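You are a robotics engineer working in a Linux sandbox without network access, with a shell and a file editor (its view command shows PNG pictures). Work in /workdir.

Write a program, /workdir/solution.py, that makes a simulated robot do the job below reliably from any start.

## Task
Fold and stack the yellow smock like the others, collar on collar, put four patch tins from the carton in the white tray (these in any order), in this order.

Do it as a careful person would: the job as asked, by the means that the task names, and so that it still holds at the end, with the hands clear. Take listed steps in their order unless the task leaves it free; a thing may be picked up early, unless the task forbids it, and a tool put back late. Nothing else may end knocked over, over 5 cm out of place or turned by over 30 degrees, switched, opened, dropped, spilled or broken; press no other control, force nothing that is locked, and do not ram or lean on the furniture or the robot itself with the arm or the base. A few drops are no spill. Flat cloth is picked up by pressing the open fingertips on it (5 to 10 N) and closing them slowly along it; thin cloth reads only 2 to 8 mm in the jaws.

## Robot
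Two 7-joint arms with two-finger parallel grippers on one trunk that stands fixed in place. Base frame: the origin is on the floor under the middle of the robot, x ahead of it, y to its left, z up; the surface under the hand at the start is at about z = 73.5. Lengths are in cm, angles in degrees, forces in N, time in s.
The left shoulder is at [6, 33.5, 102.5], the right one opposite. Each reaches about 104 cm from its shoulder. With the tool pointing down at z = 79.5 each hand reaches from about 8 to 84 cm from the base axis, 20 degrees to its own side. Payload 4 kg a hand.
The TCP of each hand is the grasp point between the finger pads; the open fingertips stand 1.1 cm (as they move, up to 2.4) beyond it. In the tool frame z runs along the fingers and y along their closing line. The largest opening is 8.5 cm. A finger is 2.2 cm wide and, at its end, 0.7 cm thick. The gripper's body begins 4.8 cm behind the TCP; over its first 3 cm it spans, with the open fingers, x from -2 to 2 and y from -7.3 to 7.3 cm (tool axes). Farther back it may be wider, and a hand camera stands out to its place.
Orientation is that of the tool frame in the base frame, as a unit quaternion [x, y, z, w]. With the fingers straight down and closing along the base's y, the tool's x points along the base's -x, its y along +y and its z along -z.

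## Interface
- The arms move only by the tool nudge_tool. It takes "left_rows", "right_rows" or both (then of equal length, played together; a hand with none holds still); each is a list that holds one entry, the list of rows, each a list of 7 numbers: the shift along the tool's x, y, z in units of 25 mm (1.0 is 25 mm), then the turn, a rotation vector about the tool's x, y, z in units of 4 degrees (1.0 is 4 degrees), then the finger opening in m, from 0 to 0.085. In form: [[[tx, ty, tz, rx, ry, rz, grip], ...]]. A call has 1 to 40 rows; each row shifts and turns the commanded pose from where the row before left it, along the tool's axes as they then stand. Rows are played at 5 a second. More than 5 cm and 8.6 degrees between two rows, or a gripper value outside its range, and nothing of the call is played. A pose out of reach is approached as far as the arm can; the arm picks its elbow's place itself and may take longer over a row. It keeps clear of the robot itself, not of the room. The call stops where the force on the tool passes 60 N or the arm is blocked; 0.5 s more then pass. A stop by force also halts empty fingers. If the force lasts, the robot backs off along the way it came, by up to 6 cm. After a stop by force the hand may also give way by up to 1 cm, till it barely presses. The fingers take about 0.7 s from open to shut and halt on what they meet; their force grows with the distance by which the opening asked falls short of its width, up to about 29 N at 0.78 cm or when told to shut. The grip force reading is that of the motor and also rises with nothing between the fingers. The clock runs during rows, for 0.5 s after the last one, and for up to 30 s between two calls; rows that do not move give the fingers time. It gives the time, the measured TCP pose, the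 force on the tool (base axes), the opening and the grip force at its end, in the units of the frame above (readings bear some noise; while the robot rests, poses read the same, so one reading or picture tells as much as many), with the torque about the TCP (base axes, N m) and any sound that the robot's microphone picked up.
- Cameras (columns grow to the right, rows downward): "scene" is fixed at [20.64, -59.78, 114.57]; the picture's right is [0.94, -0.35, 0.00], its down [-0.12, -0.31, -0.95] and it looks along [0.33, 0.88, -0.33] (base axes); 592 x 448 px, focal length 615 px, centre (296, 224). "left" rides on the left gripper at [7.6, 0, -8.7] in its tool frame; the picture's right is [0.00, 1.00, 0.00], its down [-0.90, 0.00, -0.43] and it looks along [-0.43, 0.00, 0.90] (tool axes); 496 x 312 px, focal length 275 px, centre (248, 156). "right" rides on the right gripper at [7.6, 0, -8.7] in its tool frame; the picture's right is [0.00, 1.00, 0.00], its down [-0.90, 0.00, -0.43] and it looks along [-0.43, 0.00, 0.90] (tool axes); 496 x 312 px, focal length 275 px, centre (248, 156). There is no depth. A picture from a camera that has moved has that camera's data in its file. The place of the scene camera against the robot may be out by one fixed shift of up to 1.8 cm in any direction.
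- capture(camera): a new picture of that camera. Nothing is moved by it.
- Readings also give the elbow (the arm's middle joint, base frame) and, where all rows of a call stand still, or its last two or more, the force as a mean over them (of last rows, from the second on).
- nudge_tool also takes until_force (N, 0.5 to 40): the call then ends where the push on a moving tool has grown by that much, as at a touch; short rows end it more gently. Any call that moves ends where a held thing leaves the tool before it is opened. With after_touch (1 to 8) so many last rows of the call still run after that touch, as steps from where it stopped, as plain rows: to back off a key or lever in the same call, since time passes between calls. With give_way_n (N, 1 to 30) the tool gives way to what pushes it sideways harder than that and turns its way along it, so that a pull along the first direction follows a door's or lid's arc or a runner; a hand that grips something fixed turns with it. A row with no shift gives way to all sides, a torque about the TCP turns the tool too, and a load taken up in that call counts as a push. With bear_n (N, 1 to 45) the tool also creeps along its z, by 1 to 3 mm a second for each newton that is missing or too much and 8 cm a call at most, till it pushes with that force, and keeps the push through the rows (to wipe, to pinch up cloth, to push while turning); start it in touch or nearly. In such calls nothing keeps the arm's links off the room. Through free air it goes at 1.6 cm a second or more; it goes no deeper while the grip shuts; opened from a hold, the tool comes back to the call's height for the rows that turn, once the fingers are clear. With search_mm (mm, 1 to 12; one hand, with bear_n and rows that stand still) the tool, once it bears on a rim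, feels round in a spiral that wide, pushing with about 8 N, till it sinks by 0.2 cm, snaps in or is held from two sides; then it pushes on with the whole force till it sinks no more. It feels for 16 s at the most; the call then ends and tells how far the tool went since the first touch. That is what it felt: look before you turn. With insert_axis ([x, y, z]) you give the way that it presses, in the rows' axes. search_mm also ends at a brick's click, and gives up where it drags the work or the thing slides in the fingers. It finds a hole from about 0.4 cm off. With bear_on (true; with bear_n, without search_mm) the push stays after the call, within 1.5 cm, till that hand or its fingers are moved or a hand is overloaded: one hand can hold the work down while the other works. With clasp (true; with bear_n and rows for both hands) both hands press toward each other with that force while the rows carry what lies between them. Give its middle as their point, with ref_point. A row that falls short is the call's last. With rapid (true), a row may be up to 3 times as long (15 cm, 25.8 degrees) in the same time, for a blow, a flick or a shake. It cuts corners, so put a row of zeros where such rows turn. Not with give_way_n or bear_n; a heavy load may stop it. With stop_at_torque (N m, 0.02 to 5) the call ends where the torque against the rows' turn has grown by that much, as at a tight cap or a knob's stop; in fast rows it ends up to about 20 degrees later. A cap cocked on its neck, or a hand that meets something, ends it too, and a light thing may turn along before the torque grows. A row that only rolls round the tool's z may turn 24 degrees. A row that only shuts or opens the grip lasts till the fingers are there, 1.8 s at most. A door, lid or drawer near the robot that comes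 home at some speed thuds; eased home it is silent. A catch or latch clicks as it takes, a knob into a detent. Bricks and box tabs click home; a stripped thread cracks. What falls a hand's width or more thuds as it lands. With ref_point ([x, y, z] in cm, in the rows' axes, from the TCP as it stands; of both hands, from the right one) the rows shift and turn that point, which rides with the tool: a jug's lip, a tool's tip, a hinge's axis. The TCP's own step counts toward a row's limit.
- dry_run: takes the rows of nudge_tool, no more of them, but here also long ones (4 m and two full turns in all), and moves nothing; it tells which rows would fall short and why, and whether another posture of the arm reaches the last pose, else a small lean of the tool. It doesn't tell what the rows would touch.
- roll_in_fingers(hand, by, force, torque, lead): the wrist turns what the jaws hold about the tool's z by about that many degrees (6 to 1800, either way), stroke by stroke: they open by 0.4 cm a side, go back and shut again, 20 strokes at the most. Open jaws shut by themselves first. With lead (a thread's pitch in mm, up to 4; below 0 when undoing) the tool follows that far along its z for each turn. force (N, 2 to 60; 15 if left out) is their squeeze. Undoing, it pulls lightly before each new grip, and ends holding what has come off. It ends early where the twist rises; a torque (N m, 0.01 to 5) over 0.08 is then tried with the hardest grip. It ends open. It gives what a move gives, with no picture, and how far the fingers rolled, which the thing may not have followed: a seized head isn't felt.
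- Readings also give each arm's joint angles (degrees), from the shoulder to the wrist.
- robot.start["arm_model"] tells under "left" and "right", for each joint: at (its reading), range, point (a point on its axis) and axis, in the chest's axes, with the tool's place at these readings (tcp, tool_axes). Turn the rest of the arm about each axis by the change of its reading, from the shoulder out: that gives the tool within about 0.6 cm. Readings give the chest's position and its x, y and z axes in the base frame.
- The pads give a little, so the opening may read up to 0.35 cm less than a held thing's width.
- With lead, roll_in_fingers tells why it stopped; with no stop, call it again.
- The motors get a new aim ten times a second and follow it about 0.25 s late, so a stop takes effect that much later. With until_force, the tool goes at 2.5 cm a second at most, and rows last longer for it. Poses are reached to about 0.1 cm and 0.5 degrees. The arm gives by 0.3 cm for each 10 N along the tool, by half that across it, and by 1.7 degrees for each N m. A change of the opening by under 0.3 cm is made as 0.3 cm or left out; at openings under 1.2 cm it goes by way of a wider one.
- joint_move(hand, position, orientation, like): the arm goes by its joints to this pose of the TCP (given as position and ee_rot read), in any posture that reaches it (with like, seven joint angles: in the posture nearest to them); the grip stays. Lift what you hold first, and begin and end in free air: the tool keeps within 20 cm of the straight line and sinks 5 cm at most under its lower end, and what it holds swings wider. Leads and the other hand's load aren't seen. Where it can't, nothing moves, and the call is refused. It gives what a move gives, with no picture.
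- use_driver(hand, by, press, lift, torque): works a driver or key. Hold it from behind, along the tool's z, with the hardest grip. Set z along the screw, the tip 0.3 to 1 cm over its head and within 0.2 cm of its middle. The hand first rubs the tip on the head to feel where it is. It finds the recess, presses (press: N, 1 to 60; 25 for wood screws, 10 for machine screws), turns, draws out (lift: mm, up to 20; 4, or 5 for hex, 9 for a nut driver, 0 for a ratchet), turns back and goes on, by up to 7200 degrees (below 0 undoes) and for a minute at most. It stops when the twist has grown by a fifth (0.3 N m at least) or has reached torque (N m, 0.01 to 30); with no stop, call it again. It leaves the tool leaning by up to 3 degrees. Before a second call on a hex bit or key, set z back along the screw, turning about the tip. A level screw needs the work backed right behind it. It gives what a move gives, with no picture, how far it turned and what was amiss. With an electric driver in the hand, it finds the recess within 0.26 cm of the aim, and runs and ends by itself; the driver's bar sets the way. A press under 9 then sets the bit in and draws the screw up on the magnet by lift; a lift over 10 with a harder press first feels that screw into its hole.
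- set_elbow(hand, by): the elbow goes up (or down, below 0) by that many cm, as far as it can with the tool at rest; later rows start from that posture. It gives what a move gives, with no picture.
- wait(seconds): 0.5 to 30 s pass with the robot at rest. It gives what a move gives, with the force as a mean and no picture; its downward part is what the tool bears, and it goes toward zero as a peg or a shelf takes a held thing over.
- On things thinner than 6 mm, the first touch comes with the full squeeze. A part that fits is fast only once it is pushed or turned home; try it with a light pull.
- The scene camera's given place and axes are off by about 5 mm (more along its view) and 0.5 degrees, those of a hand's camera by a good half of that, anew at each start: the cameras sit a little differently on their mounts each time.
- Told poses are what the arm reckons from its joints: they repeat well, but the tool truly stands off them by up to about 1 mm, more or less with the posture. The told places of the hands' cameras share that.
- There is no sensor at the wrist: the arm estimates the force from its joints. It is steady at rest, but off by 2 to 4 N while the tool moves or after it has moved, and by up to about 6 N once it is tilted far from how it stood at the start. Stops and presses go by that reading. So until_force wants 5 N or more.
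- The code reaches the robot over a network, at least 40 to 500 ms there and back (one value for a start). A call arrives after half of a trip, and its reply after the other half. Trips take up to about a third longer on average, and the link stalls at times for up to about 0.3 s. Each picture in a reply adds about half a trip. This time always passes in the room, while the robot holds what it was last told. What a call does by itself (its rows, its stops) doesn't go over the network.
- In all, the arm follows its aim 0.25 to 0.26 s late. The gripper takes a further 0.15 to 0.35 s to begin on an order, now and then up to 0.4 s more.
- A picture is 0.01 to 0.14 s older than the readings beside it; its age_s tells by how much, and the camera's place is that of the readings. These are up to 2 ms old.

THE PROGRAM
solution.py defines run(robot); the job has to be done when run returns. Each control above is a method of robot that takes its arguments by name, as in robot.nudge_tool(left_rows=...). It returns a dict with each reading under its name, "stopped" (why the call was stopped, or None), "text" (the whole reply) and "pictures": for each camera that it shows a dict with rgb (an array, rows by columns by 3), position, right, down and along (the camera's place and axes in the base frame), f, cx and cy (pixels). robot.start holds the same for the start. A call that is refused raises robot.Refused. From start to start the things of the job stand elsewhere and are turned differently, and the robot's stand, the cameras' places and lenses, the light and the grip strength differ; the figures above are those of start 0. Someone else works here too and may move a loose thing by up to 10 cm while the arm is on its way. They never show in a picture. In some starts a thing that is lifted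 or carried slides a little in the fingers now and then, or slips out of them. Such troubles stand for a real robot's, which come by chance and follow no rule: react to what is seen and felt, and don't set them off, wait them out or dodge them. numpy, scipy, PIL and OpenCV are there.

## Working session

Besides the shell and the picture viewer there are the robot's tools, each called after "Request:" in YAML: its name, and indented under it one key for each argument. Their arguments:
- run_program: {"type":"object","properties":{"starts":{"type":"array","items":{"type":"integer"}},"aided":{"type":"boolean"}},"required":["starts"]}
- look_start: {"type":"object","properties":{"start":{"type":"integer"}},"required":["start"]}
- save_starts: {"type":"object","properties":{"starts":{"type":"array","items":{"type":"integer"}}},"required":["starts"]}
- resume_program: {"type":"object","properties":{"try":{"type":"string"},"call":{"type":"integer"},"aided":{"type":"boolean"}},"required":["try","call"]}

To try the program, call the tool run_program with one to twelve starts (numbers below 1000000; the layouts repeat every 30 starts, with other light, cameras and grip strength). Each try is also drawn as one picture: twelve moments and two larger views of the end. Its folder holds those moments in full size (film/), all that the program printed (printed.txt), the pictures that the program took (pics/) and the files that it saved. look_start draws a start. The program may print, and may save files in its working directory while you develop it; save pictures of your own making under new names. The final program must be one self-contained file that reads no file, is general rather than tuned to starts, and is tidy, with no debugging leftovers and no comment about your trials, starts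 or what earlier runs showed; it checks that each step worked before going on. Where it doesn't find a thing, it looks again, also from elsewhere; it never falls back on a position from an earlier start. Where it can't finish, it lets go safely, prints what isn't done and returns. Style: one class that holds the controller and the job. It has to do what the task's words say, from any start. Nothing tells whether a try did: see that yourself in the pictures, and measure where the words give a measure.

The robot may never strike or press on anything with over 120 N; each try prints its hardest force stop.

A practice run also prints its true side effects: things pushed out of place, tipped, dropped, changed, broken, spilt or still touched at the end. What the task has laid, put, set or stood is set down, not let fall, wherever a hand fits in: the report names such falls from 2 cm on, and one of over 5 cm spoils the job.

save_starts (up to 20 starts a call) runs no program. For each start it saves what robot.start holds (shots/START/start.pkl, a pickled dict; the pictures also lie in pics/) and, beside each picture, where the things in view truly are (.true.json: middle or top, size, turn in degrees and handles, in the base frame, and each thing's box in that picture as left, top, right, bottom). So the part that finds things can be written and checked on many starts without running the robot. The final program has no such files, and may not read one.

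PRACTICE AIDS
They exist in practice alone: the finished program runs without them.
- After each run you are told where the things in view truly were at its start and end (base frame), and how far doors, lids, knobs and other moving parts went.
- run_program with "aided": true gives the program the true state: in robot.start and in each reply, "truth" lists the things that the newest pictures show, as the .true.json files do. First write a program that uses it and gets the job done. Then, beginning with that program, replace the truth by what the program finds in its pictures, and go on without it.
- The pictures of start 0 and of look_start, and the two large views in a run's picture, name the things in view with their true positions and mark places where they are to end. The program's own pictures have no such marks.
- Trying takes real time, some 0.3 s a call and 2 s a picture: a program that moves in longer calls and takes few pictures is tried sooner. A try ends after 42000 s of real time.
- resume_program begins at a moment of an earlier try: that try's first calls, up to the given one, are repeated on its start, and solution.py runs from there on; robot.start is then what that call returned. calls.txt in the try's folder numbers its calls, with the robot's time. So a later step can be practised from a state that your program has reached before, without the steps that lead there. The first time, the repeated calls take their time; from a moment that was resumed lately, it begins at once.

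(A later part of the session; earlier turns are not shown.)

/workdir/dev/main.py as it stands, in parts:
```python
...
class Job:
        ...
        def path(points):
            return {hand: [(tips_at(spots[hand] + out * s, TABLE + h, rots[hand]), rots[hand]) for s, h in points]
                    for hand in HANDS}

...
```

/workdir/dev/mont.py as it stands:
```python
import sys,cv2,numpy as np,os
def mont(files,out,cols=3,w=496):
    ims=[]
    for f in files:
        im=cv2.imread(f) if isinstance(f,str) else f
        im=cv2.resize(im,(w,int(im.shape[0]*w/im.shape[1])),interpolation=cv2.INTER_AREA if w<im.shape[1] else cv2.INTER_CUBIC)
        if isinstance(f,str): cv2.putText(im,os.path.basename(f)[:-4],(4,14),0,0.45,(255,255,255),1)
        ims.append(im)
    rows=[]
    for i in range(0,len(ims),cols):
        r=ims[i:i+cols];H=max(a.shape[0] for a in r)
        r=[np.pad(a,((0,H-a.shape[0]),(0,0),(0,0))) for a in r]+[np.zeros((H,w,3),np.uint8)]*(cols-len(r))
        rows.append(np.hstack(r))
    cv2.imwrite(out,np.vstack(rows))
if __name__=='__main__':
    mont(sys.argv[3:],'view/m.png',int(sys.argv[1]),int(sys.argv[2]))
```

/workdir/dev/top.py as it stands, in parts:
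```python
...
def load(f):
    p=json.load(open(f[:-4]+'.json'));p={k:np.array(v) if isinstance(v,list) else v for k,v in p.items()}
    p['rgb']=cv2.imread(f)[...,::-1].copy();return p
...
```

View /workdir/view/m.png

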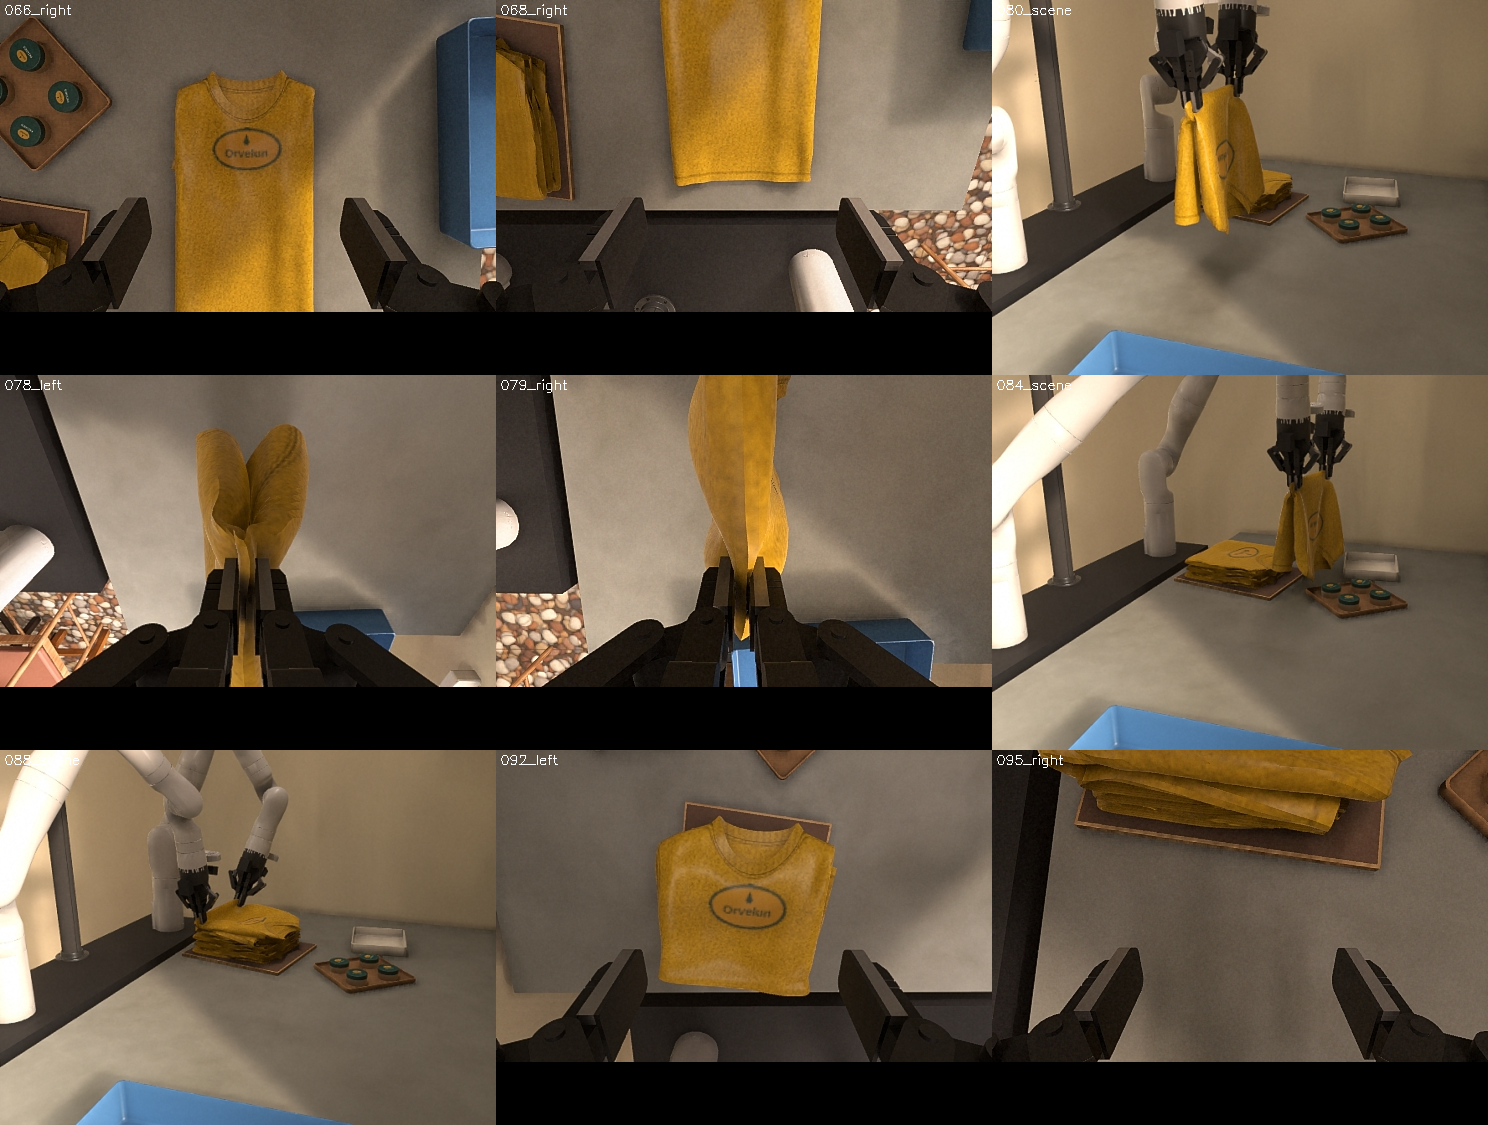

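```bash
cd /workdir; python3 - <<'P'
import cv2,glob,numpy as np,sys
sys.path.insert(0,'dev')
from mont import mont
ims=[]
for s in (2,12,13,16,25,26):
    fs=sorted(glob.glob(f'runs/008_start{s}/pics/*_scene.png'))
    for f in fs[5:7]:
        im=cv2.imread(f); b,g,r=[im[...,i].astype(int) for i in range(3)]
        m=(g-b>0.45*r)&(r>60)
        m=cv2.morphologyEx(m.astype('u1'),cv2.MORPH_OPEN,np.ones((7,7),'u1'))
        ys,xs=np.nonzero(m); cx=int(np.median(xs)); cy=int(np.median(ys))
        x0=np.clip(cx-110,0,592-220);y0=np.clip(cy-110,0,448-220)
        c=cv2.resize(im[y0:y0+220,x0:x0+220],None,fx=1.7,fy=1.7,interpolation=cv2.INTER_CUBIC)
        c=np.clip(c*1.3,0,255).astype('u1')
        cv2.putText(c,f'{s} {f[-13:-10]}',(4,14),0,.5,(255,255,255));ims.append(c)
mont(ims,'view/m.png',4,374)
P
grep -h "fold\|TRUE" runs/008_start{2,13,16,25,26}/printed.txt | cut -c1-150
```

```text
fold1 v 11.7 edge [11.2 10.9 11.3] shift [0.1 0.2] -0.6 fit 0.25
f1 TRUE hem,hem,sl,sl,neck [[-0.1, 17.9], [0.4, -6.1], [34.7, -6.9], [37.8, 27.3], [48.1, 0.5]] top 75.9
fold2 v 11.9 edges [[-12.3, 11.0], [-11.7, 11.3], [-12.2, 11.5]] shift [0.2 0.3] 0.0 fit 0.18
f2 TRUE hem,hem,sl,sl,neck [[0.3, 6.5], [0.4, -8.1], [34.5, -8.6], [34.7, 5.7], [48.2, 0.1]] top 76.7
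end TRUE hem,hem,sl,sl,neck [[17.3, 7.4], [9.7, -14.0], [12.0, -7.1], [19.8, 9.9], [26.0, -0.8]] top 84.8
fold1 v 11.7 edge [11.7 11.2 11.2] shift [0.2 0. ] -1.0 fit 0.2
f1 TRUE hem,hem,sl,sl,neck [[-0.0, 17.6], [0.6, -6.0], [35.5, -1.2], [38.2, 26.8], [48.2, -0.0]] top 76.3
fold2 v 11.7 edges [[-13.0, 11.3], [-12.6, 11.5], [-12.3, 12.0]] shift [-0.1  1. ] -0.8 fit 0.24
f2 TRUE hem,hem,sl,sl,neck [[0.5, 6.3], [0.8, -7.9], [35.6, -3.1], [38.6, -1.0], [48.2, -0.2]] top 76.8
end TRUE hem,hem,sl,sl,neck [[19.9, 6.4], [15.3, -11.7], [10.3, -15.9], [17.7, 5.5], [24.7, 1.0]] top 85.1
fold1 v 11.5 edge [11.5 11.  10.9] shift [ 0.3 -0.3] 1.5 fit 0.12
f1 TRUE hem,hem,sl,sl,neck [[0.2, 7.0], [0.4, -17.6], [38.8, -27.0], [35.3, 4.8], [48.4, 0.3]] top 76.2
fold2 v 11.5 edges [[-12.3, 12.0], [-12.3, 11.7], [-12.5, 11.4]] shift [-0.2  0. ] 0.1 fit 0.25
f2 TRUE hem,hem,sl,sl,neck [[0.4, 7.9], [0.9, -8.0], [35.0, -9.5], [35.5, 6.2], [48.4, 0.3]] top 76.3
end TRUE hem,hem,sl,sl,neck [[15.1, 5.5], [13.7, -13.1], [18.7, -14.0], [23.3, 9.5], [28.5, -0.3]] top 89.2
fold1 v 11.6 edge [11.  11.4 11.5] shift [0.7 0.7] -0.6 fit 0.21
f1 TRUE hem,hem,sl,sl,neck [[0.3, 4.8], [0.4, -15.8], [38.3, -27.6], [34.0, 3.2], [48.1, -0.4]] top 76.2
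fold2 v 11.5 edges [[-8.9, 13.4], [-9.4, 14.1], [-10.5, 12.8]] shift [-0.  -2.7] 2.9 fit 0.28
f2 TRUE hem,hem,sl,sl,neck [[1.1, 7.1], [0.6, -4.2], [36.6, -3.1], [34.2, 5.7], [48.6, -0.2]] top 76.5
end TRUE hem,hem,sl,sl,neck [[20.9, 5.3], [17.9, -14.7], [13.7, -3.2], [14.1, 3.5], [24.3, -1.4]] top 85.7
fold1 v 11.6 edge [11.7 11.2 11.6] shift [ 0.3 -0.3] 1.5 fit 0.13
f1 TRUE hem,hem,sl,sl,neck [[0.5, 8.6], [0.2, -17.5], [38.6, -27.3], [31.2, 12.3], [48.6, -0.1]] top 76.7
fold2 v 11.4 edges [[-11.9, 12.4], [-11.4, 12.0], [-11.5, 13.0]] shift [-0.1  0.3] -0.2 fit 0.28
f2 TRUE hem,hem,sl,sl,neck [[0.6, 9.5], [0.8, -7.4], [35.5, -5.6], [31.2, 13.7], [48.4, 0.3]] top 76.8
end TRUE hem,hem,sl,sl,neck [[17.8, 11.5], [16.4, -11.3], [20.0, -12.9], [21.8, 12.3], [29.0, -0.5]] top 84.9
```

View /workdir/view/m.png

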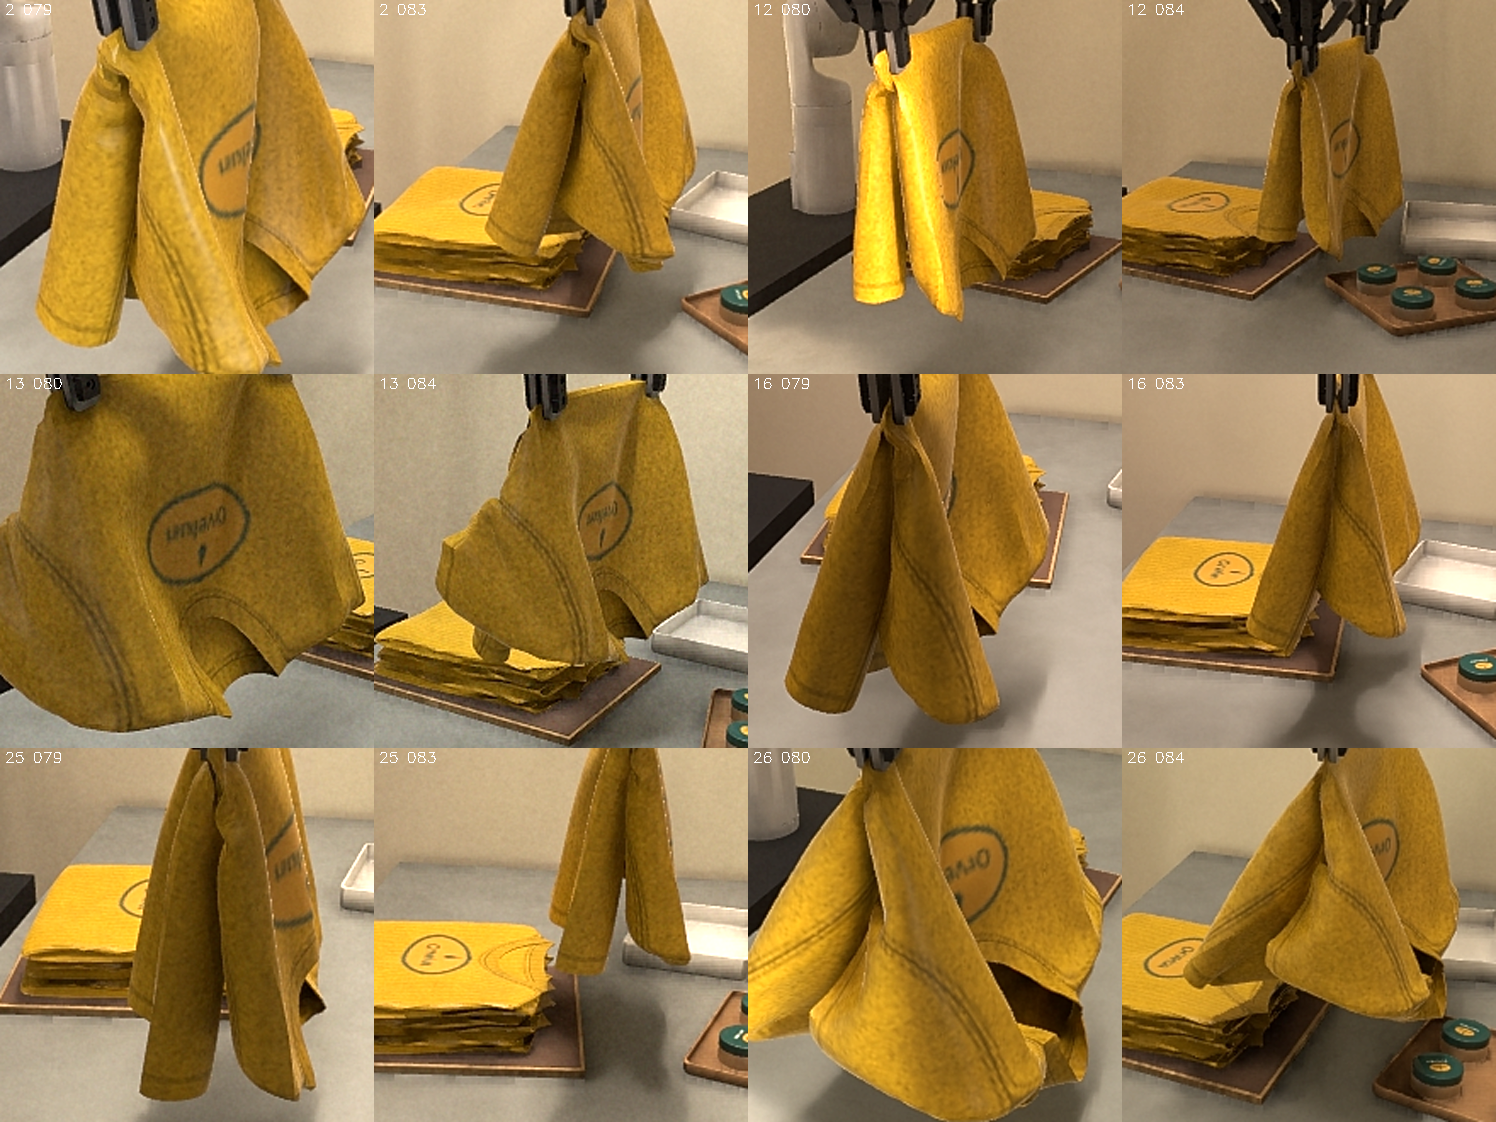

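```bash
cd /workdir; cat dev/kin.py; python3 - <<'P'
import json,glob,numpy as np,pickle
def unit(a): return np.array([np.cos(np.radians(a)),np.sin(np.radians(a))])
LAY={}
for s in range(30):
    T={}
    for f in glob.glob(f'shots/{s}/pics/*.true.json'):
        for t in json.load(open(f))['things']:
            T.setdefault(t['name'],{})[str(t.get('centre',t.get('top')))]=t
    def box(n):
        if n not in T: return None
        t=list(T[n].values())[0]; c=np.array(t['centre'][:2]);a=t['yaw']
        return np.array([c+unit(a)*t['size'][0]/2*i+unit(a+90)*t['size'][1]/2*j for i in(-1,1) for j in(-1,1)])
    sm=list(T['yellow rain smock'].values())[0]
    oc=np.array(sm['own_corners'])[:,:2];hem=oc[:2].mean(0);d=np.array(sm['neck'][:2])-hem
    p=max(T['folded rain smock'].values(),key=lambda t:t['centre'][2]) if 'folded rain smock' in T else None
    b,c,tub,tray=box('brown work board'),box('carton'),box('smock tub'),box('order tray')
    f=lambda b,i,fn:'  - ' if b is None else '%4.0f'%fn(b[:,i])
    LAY[s]=dict(hem=hem,ang=np.degrees(np.arctan2(d[1],d[0])),pile=p,board=b,carton=c,tub=tub,tray=tray,tins=[t['centre'] for t in T.get('patch tin',{}).values()])
    print(s,'far ' if d[0]>0 else 'near',np.round(sm['centre'][:2]),'pile',p and np.round(p['centre'][:2]),p and p['yaw']+90,'board y>',f(b,1,min),'carton x>',f(c,0,min),'y>',f(c,1,min),'tub y<',f(tub,1,max),'x>',f(tub,0,min),'tray x>',f(tray,0,min))
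pickle.dump(LAY,open('dev/lay.pkl','wb'))
P
```

```text
import numpy as np
from scipy.spatial.transform import Rotation as Rot
class Arm:
    def __init__(self, m, chest):
        self.q0=np.array(m['at']); self.lim=np.array(m['range']); self.pt=np.array(m['point'])+chest
        self.ax=np.array(m['axis']); self.ax/=np.linalg.norm(self.ax,axis=1)[:,None]
        self.tcp=np.array(m['tcp'])+chest; self.R0=Rot.from_matrix(np.array(m['tool_axes']).T).as_matrix()
        self.K=[np.array([[0,-a[2],a[1]],[a[2],0,-a[0]],[-a[1],a[0],0]]) for a in self.ax]
    def fk(self,q):
        R=np.eye(3);t=np.zeros(3);P=[];A=[]
        for i,d in enumerate(np.radians(q-self.q0)):
            P.append(R@self.pt[i]+t);A.append(R@self.ax[i])
            S=np.eye(3)+np.sin(d)*self.K[i]+(1-np.cos(d))*self.K[i]@self.K[i]
            t=t+R@(self.pt[i]-S@self.pt[i]);R=R@S
        return R@self.tcp+t,R@self.R0,np.array(P),np.array(A)
    def ik(self,p,R,q,it=80,margin=3,up=0.0):
        q=np.array(q,float);R=R.as_matrix()
        for _ in range(it):
            x,S,P,A=self.fk(q)
            e=np.r_[p-x,30*Rot.from_matrix(R@S.T).as_rotvec()]
            if np.abs(e).max()<0.02: return q,0
            J=np.vstack([np.cross(A,x-P).T,30*A.T])
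            free=np.ones(7,bool)
            for _ in range(3):
                Jf=J*free
                dq=np.degrees(Jf.T@np.linalg.solve(Jf@Jf.T+4*np.eye(6),e))
                bad=((q+dq<self.lim[:,0]+margin)&(dq<0)|(q+dq>self.lim[:,1]-margin)&(dq>0))&free
                if not bad.any():break
                free&=~bad
            dq*=min(1,15/max(1e-9,np.abs(dq).max()))
            q=np.clip(q+dq,self.lim[:,0]+margin,self.lim[:,1]-margin)
        return q,np.abs(e).max()
0 far  [51. -7.] pile [39. 45.] -7.0 board y>   31 carton x>   58 y>   20 tub y<   -  x>   -  tray x>   58
1 far  [ 51. -12.] pile [36. 30.] 1.0 board y>   18 carton x>   58 y>   11 tub y<   -  x>   -  tray x>   66
2 far  [51. -2.] pile [36. 38.] 4.0 board y>   24 carton x>   -  y>   -  tub y<   -  x>   -  tray x>   - 
3 near [ 49. -17.] pile [38. 26.] 1.0 board y>   13 carton x>   59 y>    8 tub y<   -  x>   -  tray x>   59
4 near [ 49. -12.] pile [38. 33.] 1.0 board y>   20 carton x>   59 y>    9 tub y<   -  x>   -  tray x>   61
5 near [ 49. -17.] pile [37. 27.] 2.0 board y>   14 carton x>   55 y>   11 tub y<   -  x>   -  tray x>   57
6 near [ 49. -17.] pile [40. 25.] 0.0 board y>   13 carton x>   61 y>   13 tub y<   -  x>   -  tray x>   - 
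7 far  [ 51. -17.] pile [38. 28.] 6.0 board y>   15 carton x>   63 y>   11 tub y<   -  x>   -  tray x>   61
8 near [ 49. -22.] pile [38. 27.] 10.0 board y>   12 carton x>   61 y>    3 tub y<   -  x>   -  tray x>   62
9 near [ 49. -12.] pile [39. 35.] 4.0 board y>   22 carton x>   61 y>   15 tub y<   -  x>   -  tray x>   57
10 far  [ 51. -17.] pile [38. 31.] -4.0 board y>   18 carton x>   59 y>    7 tub y<   -  x>   -  tray x>   61
11 near [ 49. -17.] pile [38. 28.] 3.0 board y>   15 carton x>   60 y>    5 tub y<   -  x>   -  tray x>   62
12 far  [ 51. -22.] pile [38. 22.] -8.0 board y>    8 carton x>   58 y>    3 tub y<   -  x>   -  tray x>   62
13 far  [51. -2.] pile [39. 36.] -1.0 board y>   23 carton x>   62 y>   25 tub y<   -  x>   -  tray x>   51
14 near [ 49. -17.] pile [36. 26.] -2.0 board y>   13 carton x>   53 y>    9 tub y<   -  x>   -  tray x>   60
15 far  [51. -7.] pile [37. 39.] -7.0 board y>   25 carton x>   62 y>   16 tub y<   -  x>   -  tray x>   59
16 far  [51. -7.] pile [38. 38.] 5.0 board y>   25 carton x>   63 y>   17 tub y<   -  x>   -  tray x>   57
17 far  [ 51. -12.] pile [38. 39.] -4.0 board y>   25 carton x>   61 y>   12 tub y<   -  x>   -  tray x>   57
18 far  [ 51. -22.] pile [40. 20.] 5.0 board y>    7 carton x>   62 y>    8 tub y<   -  x>   -  tray x>   59
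19 near [ 49. -12.] pile [38. 34.] -7.0 board y>   20 carton x>   59 y>   12 tub y<   -  x>   -  tray x>   61
20 far  [51. -7.] pile [38. 42.] -10.0 board y>   27 carton x>   61 y>   17 tub y<   -  x>   -  tray x>   61
21 near [ 49. -17.] pile [38. 29.] 4.0 board y>   15 carton x>   61 y>    3 tub y<   -  x>   -  tray x>   58
22 near [ 49. -12.] pile [39. 31.] 8.0 board y>   17 carton x>   61 y>   10 tub y<   -  x>   -  tray x>   62
23 near [ 49. -17.] pile [38. 32.] 0.0 board y>   20 carton x>   60 y>   10 tub y<   -  x>   -  tray x>   58
24 near [54. -2.] pile [42. 41.] -5.0 board y>   27 carton x>   61 y>   20 tub y<   -  x>   -  tray x>   62
25 far  [ 51. -12.] pile [37. 26.] 7.0 board y>   12 carton x>   63 y>   12 tub y<   -  x>   -  tray x>   56
26 far  [ 51. -12.] pile [38. 26.] -4.0 board y>   12 carton x>   61 y>   14 tub y<   -  x>   -  tray x>   54
27 near [ 49. -12.] pile [40. 39.] 2.0 board y>   26 carton x>   59 y>   15 tub y<   -  x>   -  tray x>   59
28 near [ 49. -12.] pile [38. 36.] -8.0 board y>   22 carton x>   61 y>   16 tub y<   -  x>   -  tray x>   62
29 near [ 49. -12.] pile [37. 39.] 0.0 board y>   27 carton x>   61 y>   16 tub y<   -  x>   -  tray x>   63
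```

```bash
cd /workdir; python3 - <<'P'
import pickle,numpy as np
s=pickle.load(open('shots/0/start.pkl','rb'))
m=s['arm_model']['left']
print(m.keys()); print(np.array(m['point']).round(1)); print(np.array(m['range']))
A=np.array(m['tool_axes']); print((np.array(m['point'])[5]-m['tcp'])@A.T)
P=np.array(m['point']); print(np.linalg.norm(P[3]-P[1]),np.linalg.norm(P[5]-P[3]))
P
cat runs/008_start12/log.txt | cut -c1-260 | sed -n 10,45p; grep -h SHORT runs/008*/printed.txt | cut -c1-250 | head
```

```text
dict_keys(['at', 'range', 'point', 'axis', 'slides', 'tcp', 'tool_axes'])
[[  6.   33.  -12.8]
 [  6.   33.5   0. ]
 [ 17.5  34.1  17.6]
 [ 29.3  33.6  35. ]
 [ 45.1  46.6  31. ]
 [ 52.9  53.5  29. ]
 [ 52.9  53.5  12.2]]
[[-175.  175.]
 [-126.  126.]
 [-175.  175.]
 [   2.  145.]
 [-175.  175.]
 [-117.  117.]
 [-175.  175.]]
[ 1.3111000e-02  1.8331000e-02 -3.0950027e+01]
42.079662546175435 31.442900629553883
jump right 5.2 [-5.2, 70.6, -82.2, 66.5, 82.1, 83.5, -60.8] None
jump left 3.8 [63.7, 33.2, 0.2, 93.4, -0.3, 53.4, -63.6] None
[43.4 +2.0s real 10] l[27.3, -10.4, 77.3] F[1.5, 0.1, 1.2] o4.03 J[64, 43, 0, 99, 0, 38, -64] r[68.6, -10.3, 77.4] F[-0.3, 0.4, 0.3] o4.0 J[-6, 79, -77, 72, 89, 75, -66]
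[45.0 +1.6s real 33] l[27.3, -10.4, 76.0] F[0.6, 0.7, 2.5] o4.03 J[64, 45, 0, 99, 0, 36, -63] r[68.6, -10.3, 76.2] F[-0.7, 1.1, 1.5] o4.0 J[-6, 80, -76, 72, 90, 74, -67]
[52.0 +7.0s real 276] l[27.4, -10.3, 76.1] F[2.5, 1.7, 6.8] o0.78 J[64, 45, 0, 99, 0, 36, -64] r[68.7, -10.2, 76.3] F[-1.4, 1.3, 6.8] o0.41 J[-6, 79, -76, 72, 89, 74, -67]
[54.5 +2.5s real 77] l[27.2, -26.4, 95.4] F[1.6, 0.1, 0.2] o0.78 J[70, 50, 1, 46, -1, 84, -70] r[68.6, -26.3, 95.7] F[0.2, 1.1, -0.8] o0.41 J[-24, 64, -88, 70, 76, 87, -47]
peek 54.5 {'name': 'yellow rain smock', 'centre': [51.3, -29.5, 82.1], 'corners': [[74.6, -27.6, 89.3], [25.1, -24.6, 89.3], [25.7, -38.5, 74.7], [62.8, -48.4, 74.4]], 'top_z': 94.7, 'own_corners': [[25.1, -24.6, 89.3], [25.7, -38.5, 74.7], [63.8, -47.7, 74.5]
[56.5 +2.0s real 29] l[27.2, -26.2, 92.0] F[1.2, -0.4, 0.9] o0.78 J[71, 50, 1, 52, -1, 78, -70] r[68.6, -26.2, 92.0] F[-1.5, 0.2, 0.7] o0.41 J[-25, 66, -86, 74, 77, 82, -49]
peek 56.5 {'name': 'yellow rain smock', 'centre': [51.3, -29.0, 79.7], 'corners': [[75.6, -27.1, 74.9], [25.6, -24.0, 75.2], [25.7, -38.5, 74.7], [62.8, -48.4, 74.4]], 'top_z': 91.2, 'own_corners': [[25.1, -24.4, 85.8], [25.7, -38.5, 74.7], [63.8, -47.7, 74.5]
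[60.5 +4.0s real 105] l[27.3, -7.5, 76.8] F[1.5, 0.9, 1.7] o0.78 J[62, 42, 0, 104, 0, 34, -62] r[68.6, -7.4, 76.9] F[-0.1, -0.6, 0.0] o0.41 J[-2, 79, -76, 69, 89, 75, -67]
[62.8 +2.3s real 44] l[27.3, -5.5, 80.7] F[1.2, -0.2, 1.7] o3.03 J[61, 36, 0, 106, 0, 37, -60] r[68.7, -5.5, 80.9] F[-0.2, 1.0, -0.2] o3.0 J[1, 76, -77, 65, 85, 78, -65]
[66.4 +3.6s real 11] l[42.0, 24.5, 107.9] F[0.3, -0.6, 1.3] o8.51 J[27, 5, 14, 96, 0, 75, -13] r[59.8, -17.3, 110.0] F[0.6, 0.9, 0.1] o8.51 J[-19, 49, -96, 76, 71, 94, -61]
[67.3 +0.9s real 2] r[60.0, -17.5, 110.0] F[-0.2, 1.2, 0.2] o8.51 J[-20, 49, -97, 76, 71, 94, -61]
[69.3 +2.0s real 4] r[40.0, -17.5, 110.0] F[0.6, 0.4, -0.3] o8.51 J[-27, 43, -109, 90, 47, 101, -76]
jump right 4.1 [-25.7, 59.8, -67.6, 77.1, 65.3, 66.9, -43.6] None
jump left 4.6 [70.8, 57.2, 0.6, 44.6, -0.5, 78.2, -71.2] None
[79.8 +1.8s real 11] l[27.9, -29.3, 77.2] F[0.1, -1.9, 0.5] o4.0 J[71, 63, 1, 52, 0, 65, -71] r[69.0, -28.6, 77.4] F[0.1, 1.2, 0.0] o4.0 J[-25, 67, -61, 82, 74, 56, -51]
[81.5 +1.7s real 28] l[27.9, -29.4, 76.0] F[0.3, -0.3, 2.3] o4.0 J[71, 64, 1, 52, -1, 64, -71] r[69.1, -28.7, 76.2] F[-0.6, 0.4, 2.9] o4.0 J[-24, 68, -60, 82, 74, 56, -50]
[84.8 +3.3s real 108] l[28.0, -29.5, 76.2] F[1.1, 0.0, 7.6] o0.33 J[71, 64, 1, 53, -1, 63, -72] r[69.0, -28.6, 76.4] F[0.0, 2.3, 6.7] o0.33 J[-24, 68, -60, 82, 74, 55, -51]
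[88.1 +3.3s real 102] l[27.7, -13.4, 95.6] F[2.0, 0.7, 1.0] o0.33 J[65, 32, 0, 80, 0, 69, -66] r[68.8, -12.8, 95.7] F[-0.2, 0.8, -0.4] o0.33 J[-5, 56, -67, 62, 61, 78, -50]
peek 88.1 {'name': 'yellow rain smock', 'centre': [51.2, -11.7, 82.9], 'corners': [[75.2, -9.5, 78.7], [25.5, -4.8, 74.6], [26.2, -15.5, 89.3], [75.2, -11.7, 89.7]], 'top_z': 95.0, 'own_corners': [[25.3, -10.1, 73.7], [26.1, -15.2, 88.2], [64.6, -17.5, 80.0], 
[90.9 +2.8s real 49] l[27.6, -13.3, 91.9] F[3.2, 0.4, 0.4] o0.33 J[65, 34, 0, 84, 0, 63, -66] r[68.7, -12.7, 92.1] F[-1.2, -0.1, 1.0] o0.33 J[-6, 58, -65, 66, 62, 74, -52]
peek 90.9 {'name': 'yellow rain smock', 'centre': [51.2, -12.0, 80.3], 'corners': [[71.7, -6.2, 74.2], [25.5, -4.6, 74.2], [26.2, -15.7, 85.7], [75.1, -11.8, 86.1]], 'top_z': 91.3, 'own_corners': [[25.3, -10.1, 73.7], [26.1, -15.4, 84.6], [64.6, -17.2, 76.3], 
[94.8 +3.9s real 80] l[28.0, -29.4, 76.8] F[2.2, -0.7, 2.4] o0.33 J[71, 64, 1, 52, 0, 64, -71] r[68.9, -28.6, 77.0] F[-0.5, 0.3, 1.5] o0.33 J[-24, 67, -60, 82, 73, 56, -50]
[96.6 +1.8s real 36] l[28.0, -31.3, 80.8] F[1.2, -0.9, 2.0] o3.03 J[72, 64, 1, 43, -1, 73, -72] r[69.0, -30.5, 81.0] F[0.0, 1.3, 0.2] o3.0 J[-27, 64, -63, 81, 70, 59, -46]
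[100.8 +4.2s real 10] l[41.8, 22.8, 107.9] F[0.2, -0.5, 0.9] o8.51 J[27, 5, 12, 95, 0, 75, -16] r[59.9, -19.3, 110.0] F[0.0, 0.3, 0.0] o8.51 J[-23, 37, -77, 77, 53, 79, -51]
[101.7 +0.9s real 3] r[60.0, -19.3, 110.0] F[0.0, 0.4, 0.7] o8.51 J[-22, 37, -77, 76, 52, 79, -50]
[103.8 +2.1s real 5] r[40.0, -19.3, 110.0] F[1.4, 1.5, 0.2] o8.51 J[-39, 27, -94, 92, 31, 87, -55]
jump left 7.3 [45.3, 47.7, 1.9, 64.7, -1.4, 67.7, -133.9] None
jump right 8.0 [6.8, 28.2, 1.3, 102.9, -0.6, 49.1, 85.4] None
[120.4 +1.3s real 9] l[48.9, -9.2, 77.4] F[0.8, -0.5, 1.1] o5.51 J[46, 55, 2, 70, -2, 55, -133] r[49.1, -28.5, 77.4] F[0.9, -0.2, 1.2] o5.51 J[6, 39, 1, 109, -1, 32, 86]
[122.2 +1.8s real 44] l[49.0, -9.3, 76.0] F[1.0, 0.4, 2.4] o5.51 J[46, 56, 2, 70, -2, 53, -133] r[49.2, -28.5, 76.0] F[0.6, 0.1, 2.7] o5.51 J[6, 41, 1, 109, -1, 30, 86]
[129.3 +7.1s real 354] l[49.0, -9.3, 76.4] F[0.4, -0.1, 7.2] o0.63 J[46, 56, 2, 70, -3, 54, -133] r[49.3, -28.5, 76.4] F[0.4, 2.0, 7.1] o0.63 J[6, 41, 1, 109, -1, 30, 86]
[132.4 +3.1s real 104] l[48.9, -9.0, 110.5] F[1.0, -0.7, -0.5] o0.63 J[42, 38, 3, 41, -8, 95, -132] r[49.2, -28.7, 110.5] F[2.1, 1.5, -0.9] o0.63 J[-6, 16, -4, 77, -11, 87, 93]
peek 132.4 {'name': 'yellow rain smock', 'centre': [49.1, -19.0, 98.7], 'corners': [[54.6, -30.7, 89.3], [54.5, -7.3, 90.3], [43.7, -8.1, 88.1], [45.8, -30.2, 88.1]], 'top_z': 110.7, 'own_corners': [[48.1, -9.4, 87.2], [48.8, -26.4, 87.7], [46.7, -18.2, 94.5],
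[137.2 +4.8s real 119] l[59.0, 29.8, 103.8] F[0.5, -1.8, 1.5] o0.63 J[0, 31, 3, 66, -10, 83, -78] r[56.1, 10.0, 104.4] F[0.1, 1.9, 1.0] o0.63 J[34, 48, -5, 36, -6, 89, 44]
SHORT 136.1 None right hand out of reach, approached as far as the arm can: row 13 (row 13: joint 4 at its end (1 is at the shoulder); short by 3.2 cm and 4.0 degrees)
SHORT 137.8 None right hand out of reach, approached as far as the arm can: row 1 (row 1: joint 4 at its end (1 is at the shoulder); short by 1.6 cm and 3.0 degrees)
SHORT 140.5 None right hand out of reach, approached as far as the arm can: row 2 (row 2: joint 4 at its end (1 is at the shoulder); short by 3.5 cm and 0.0 degrees)
SHORT 141.7 None right hand out of reach, approached as far as the arm can: row 1 (row 1: joint 4 at its end (1 is at the shoulder); short by 3.7 cm and 0.0 degrees)
SHORT 140.8 None right hand out of reach, approached as far as the arm can: row 9 (row 9: joint 4 at its end (1 is at the shoulder); short by 0.9 cm and 0.0 degrees)
SHORT 126.3 None right hand out of reach, approached as far as the arm can: row 8 (row 8: joint 4 at its end (1 is at the shoulder); short by 0.5 cm and 0.0 degrees)
SHORT 130.1 None right hand out of reach, approached as far as the arm can: row 8 (row 8: joint 4 at its end (1 is at the shoulder); short by 1.2 cm and 0.0 degrees)
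SHORT 134.9 None right hand out of reach, approached as far as the arm can: row 2 (row 2: joint 4 at its end (1 is at the shoulder); short by 2.2 cm and 0.0 degrees)
SHORT 137.3 None right hand out of reach, approached as far as the arm can: row 1 (row 1: joint 4 at its end (1 is at the shoulder); short by 3.1 cm and 0.0 degrees)
SHORT 129.5 None right hand out of reach, approached as far as the arm can: row 9 (row 9: joint 4 at its end (1 is at the shoulder); short by 1.5 cm and 0.0 degrees)
```

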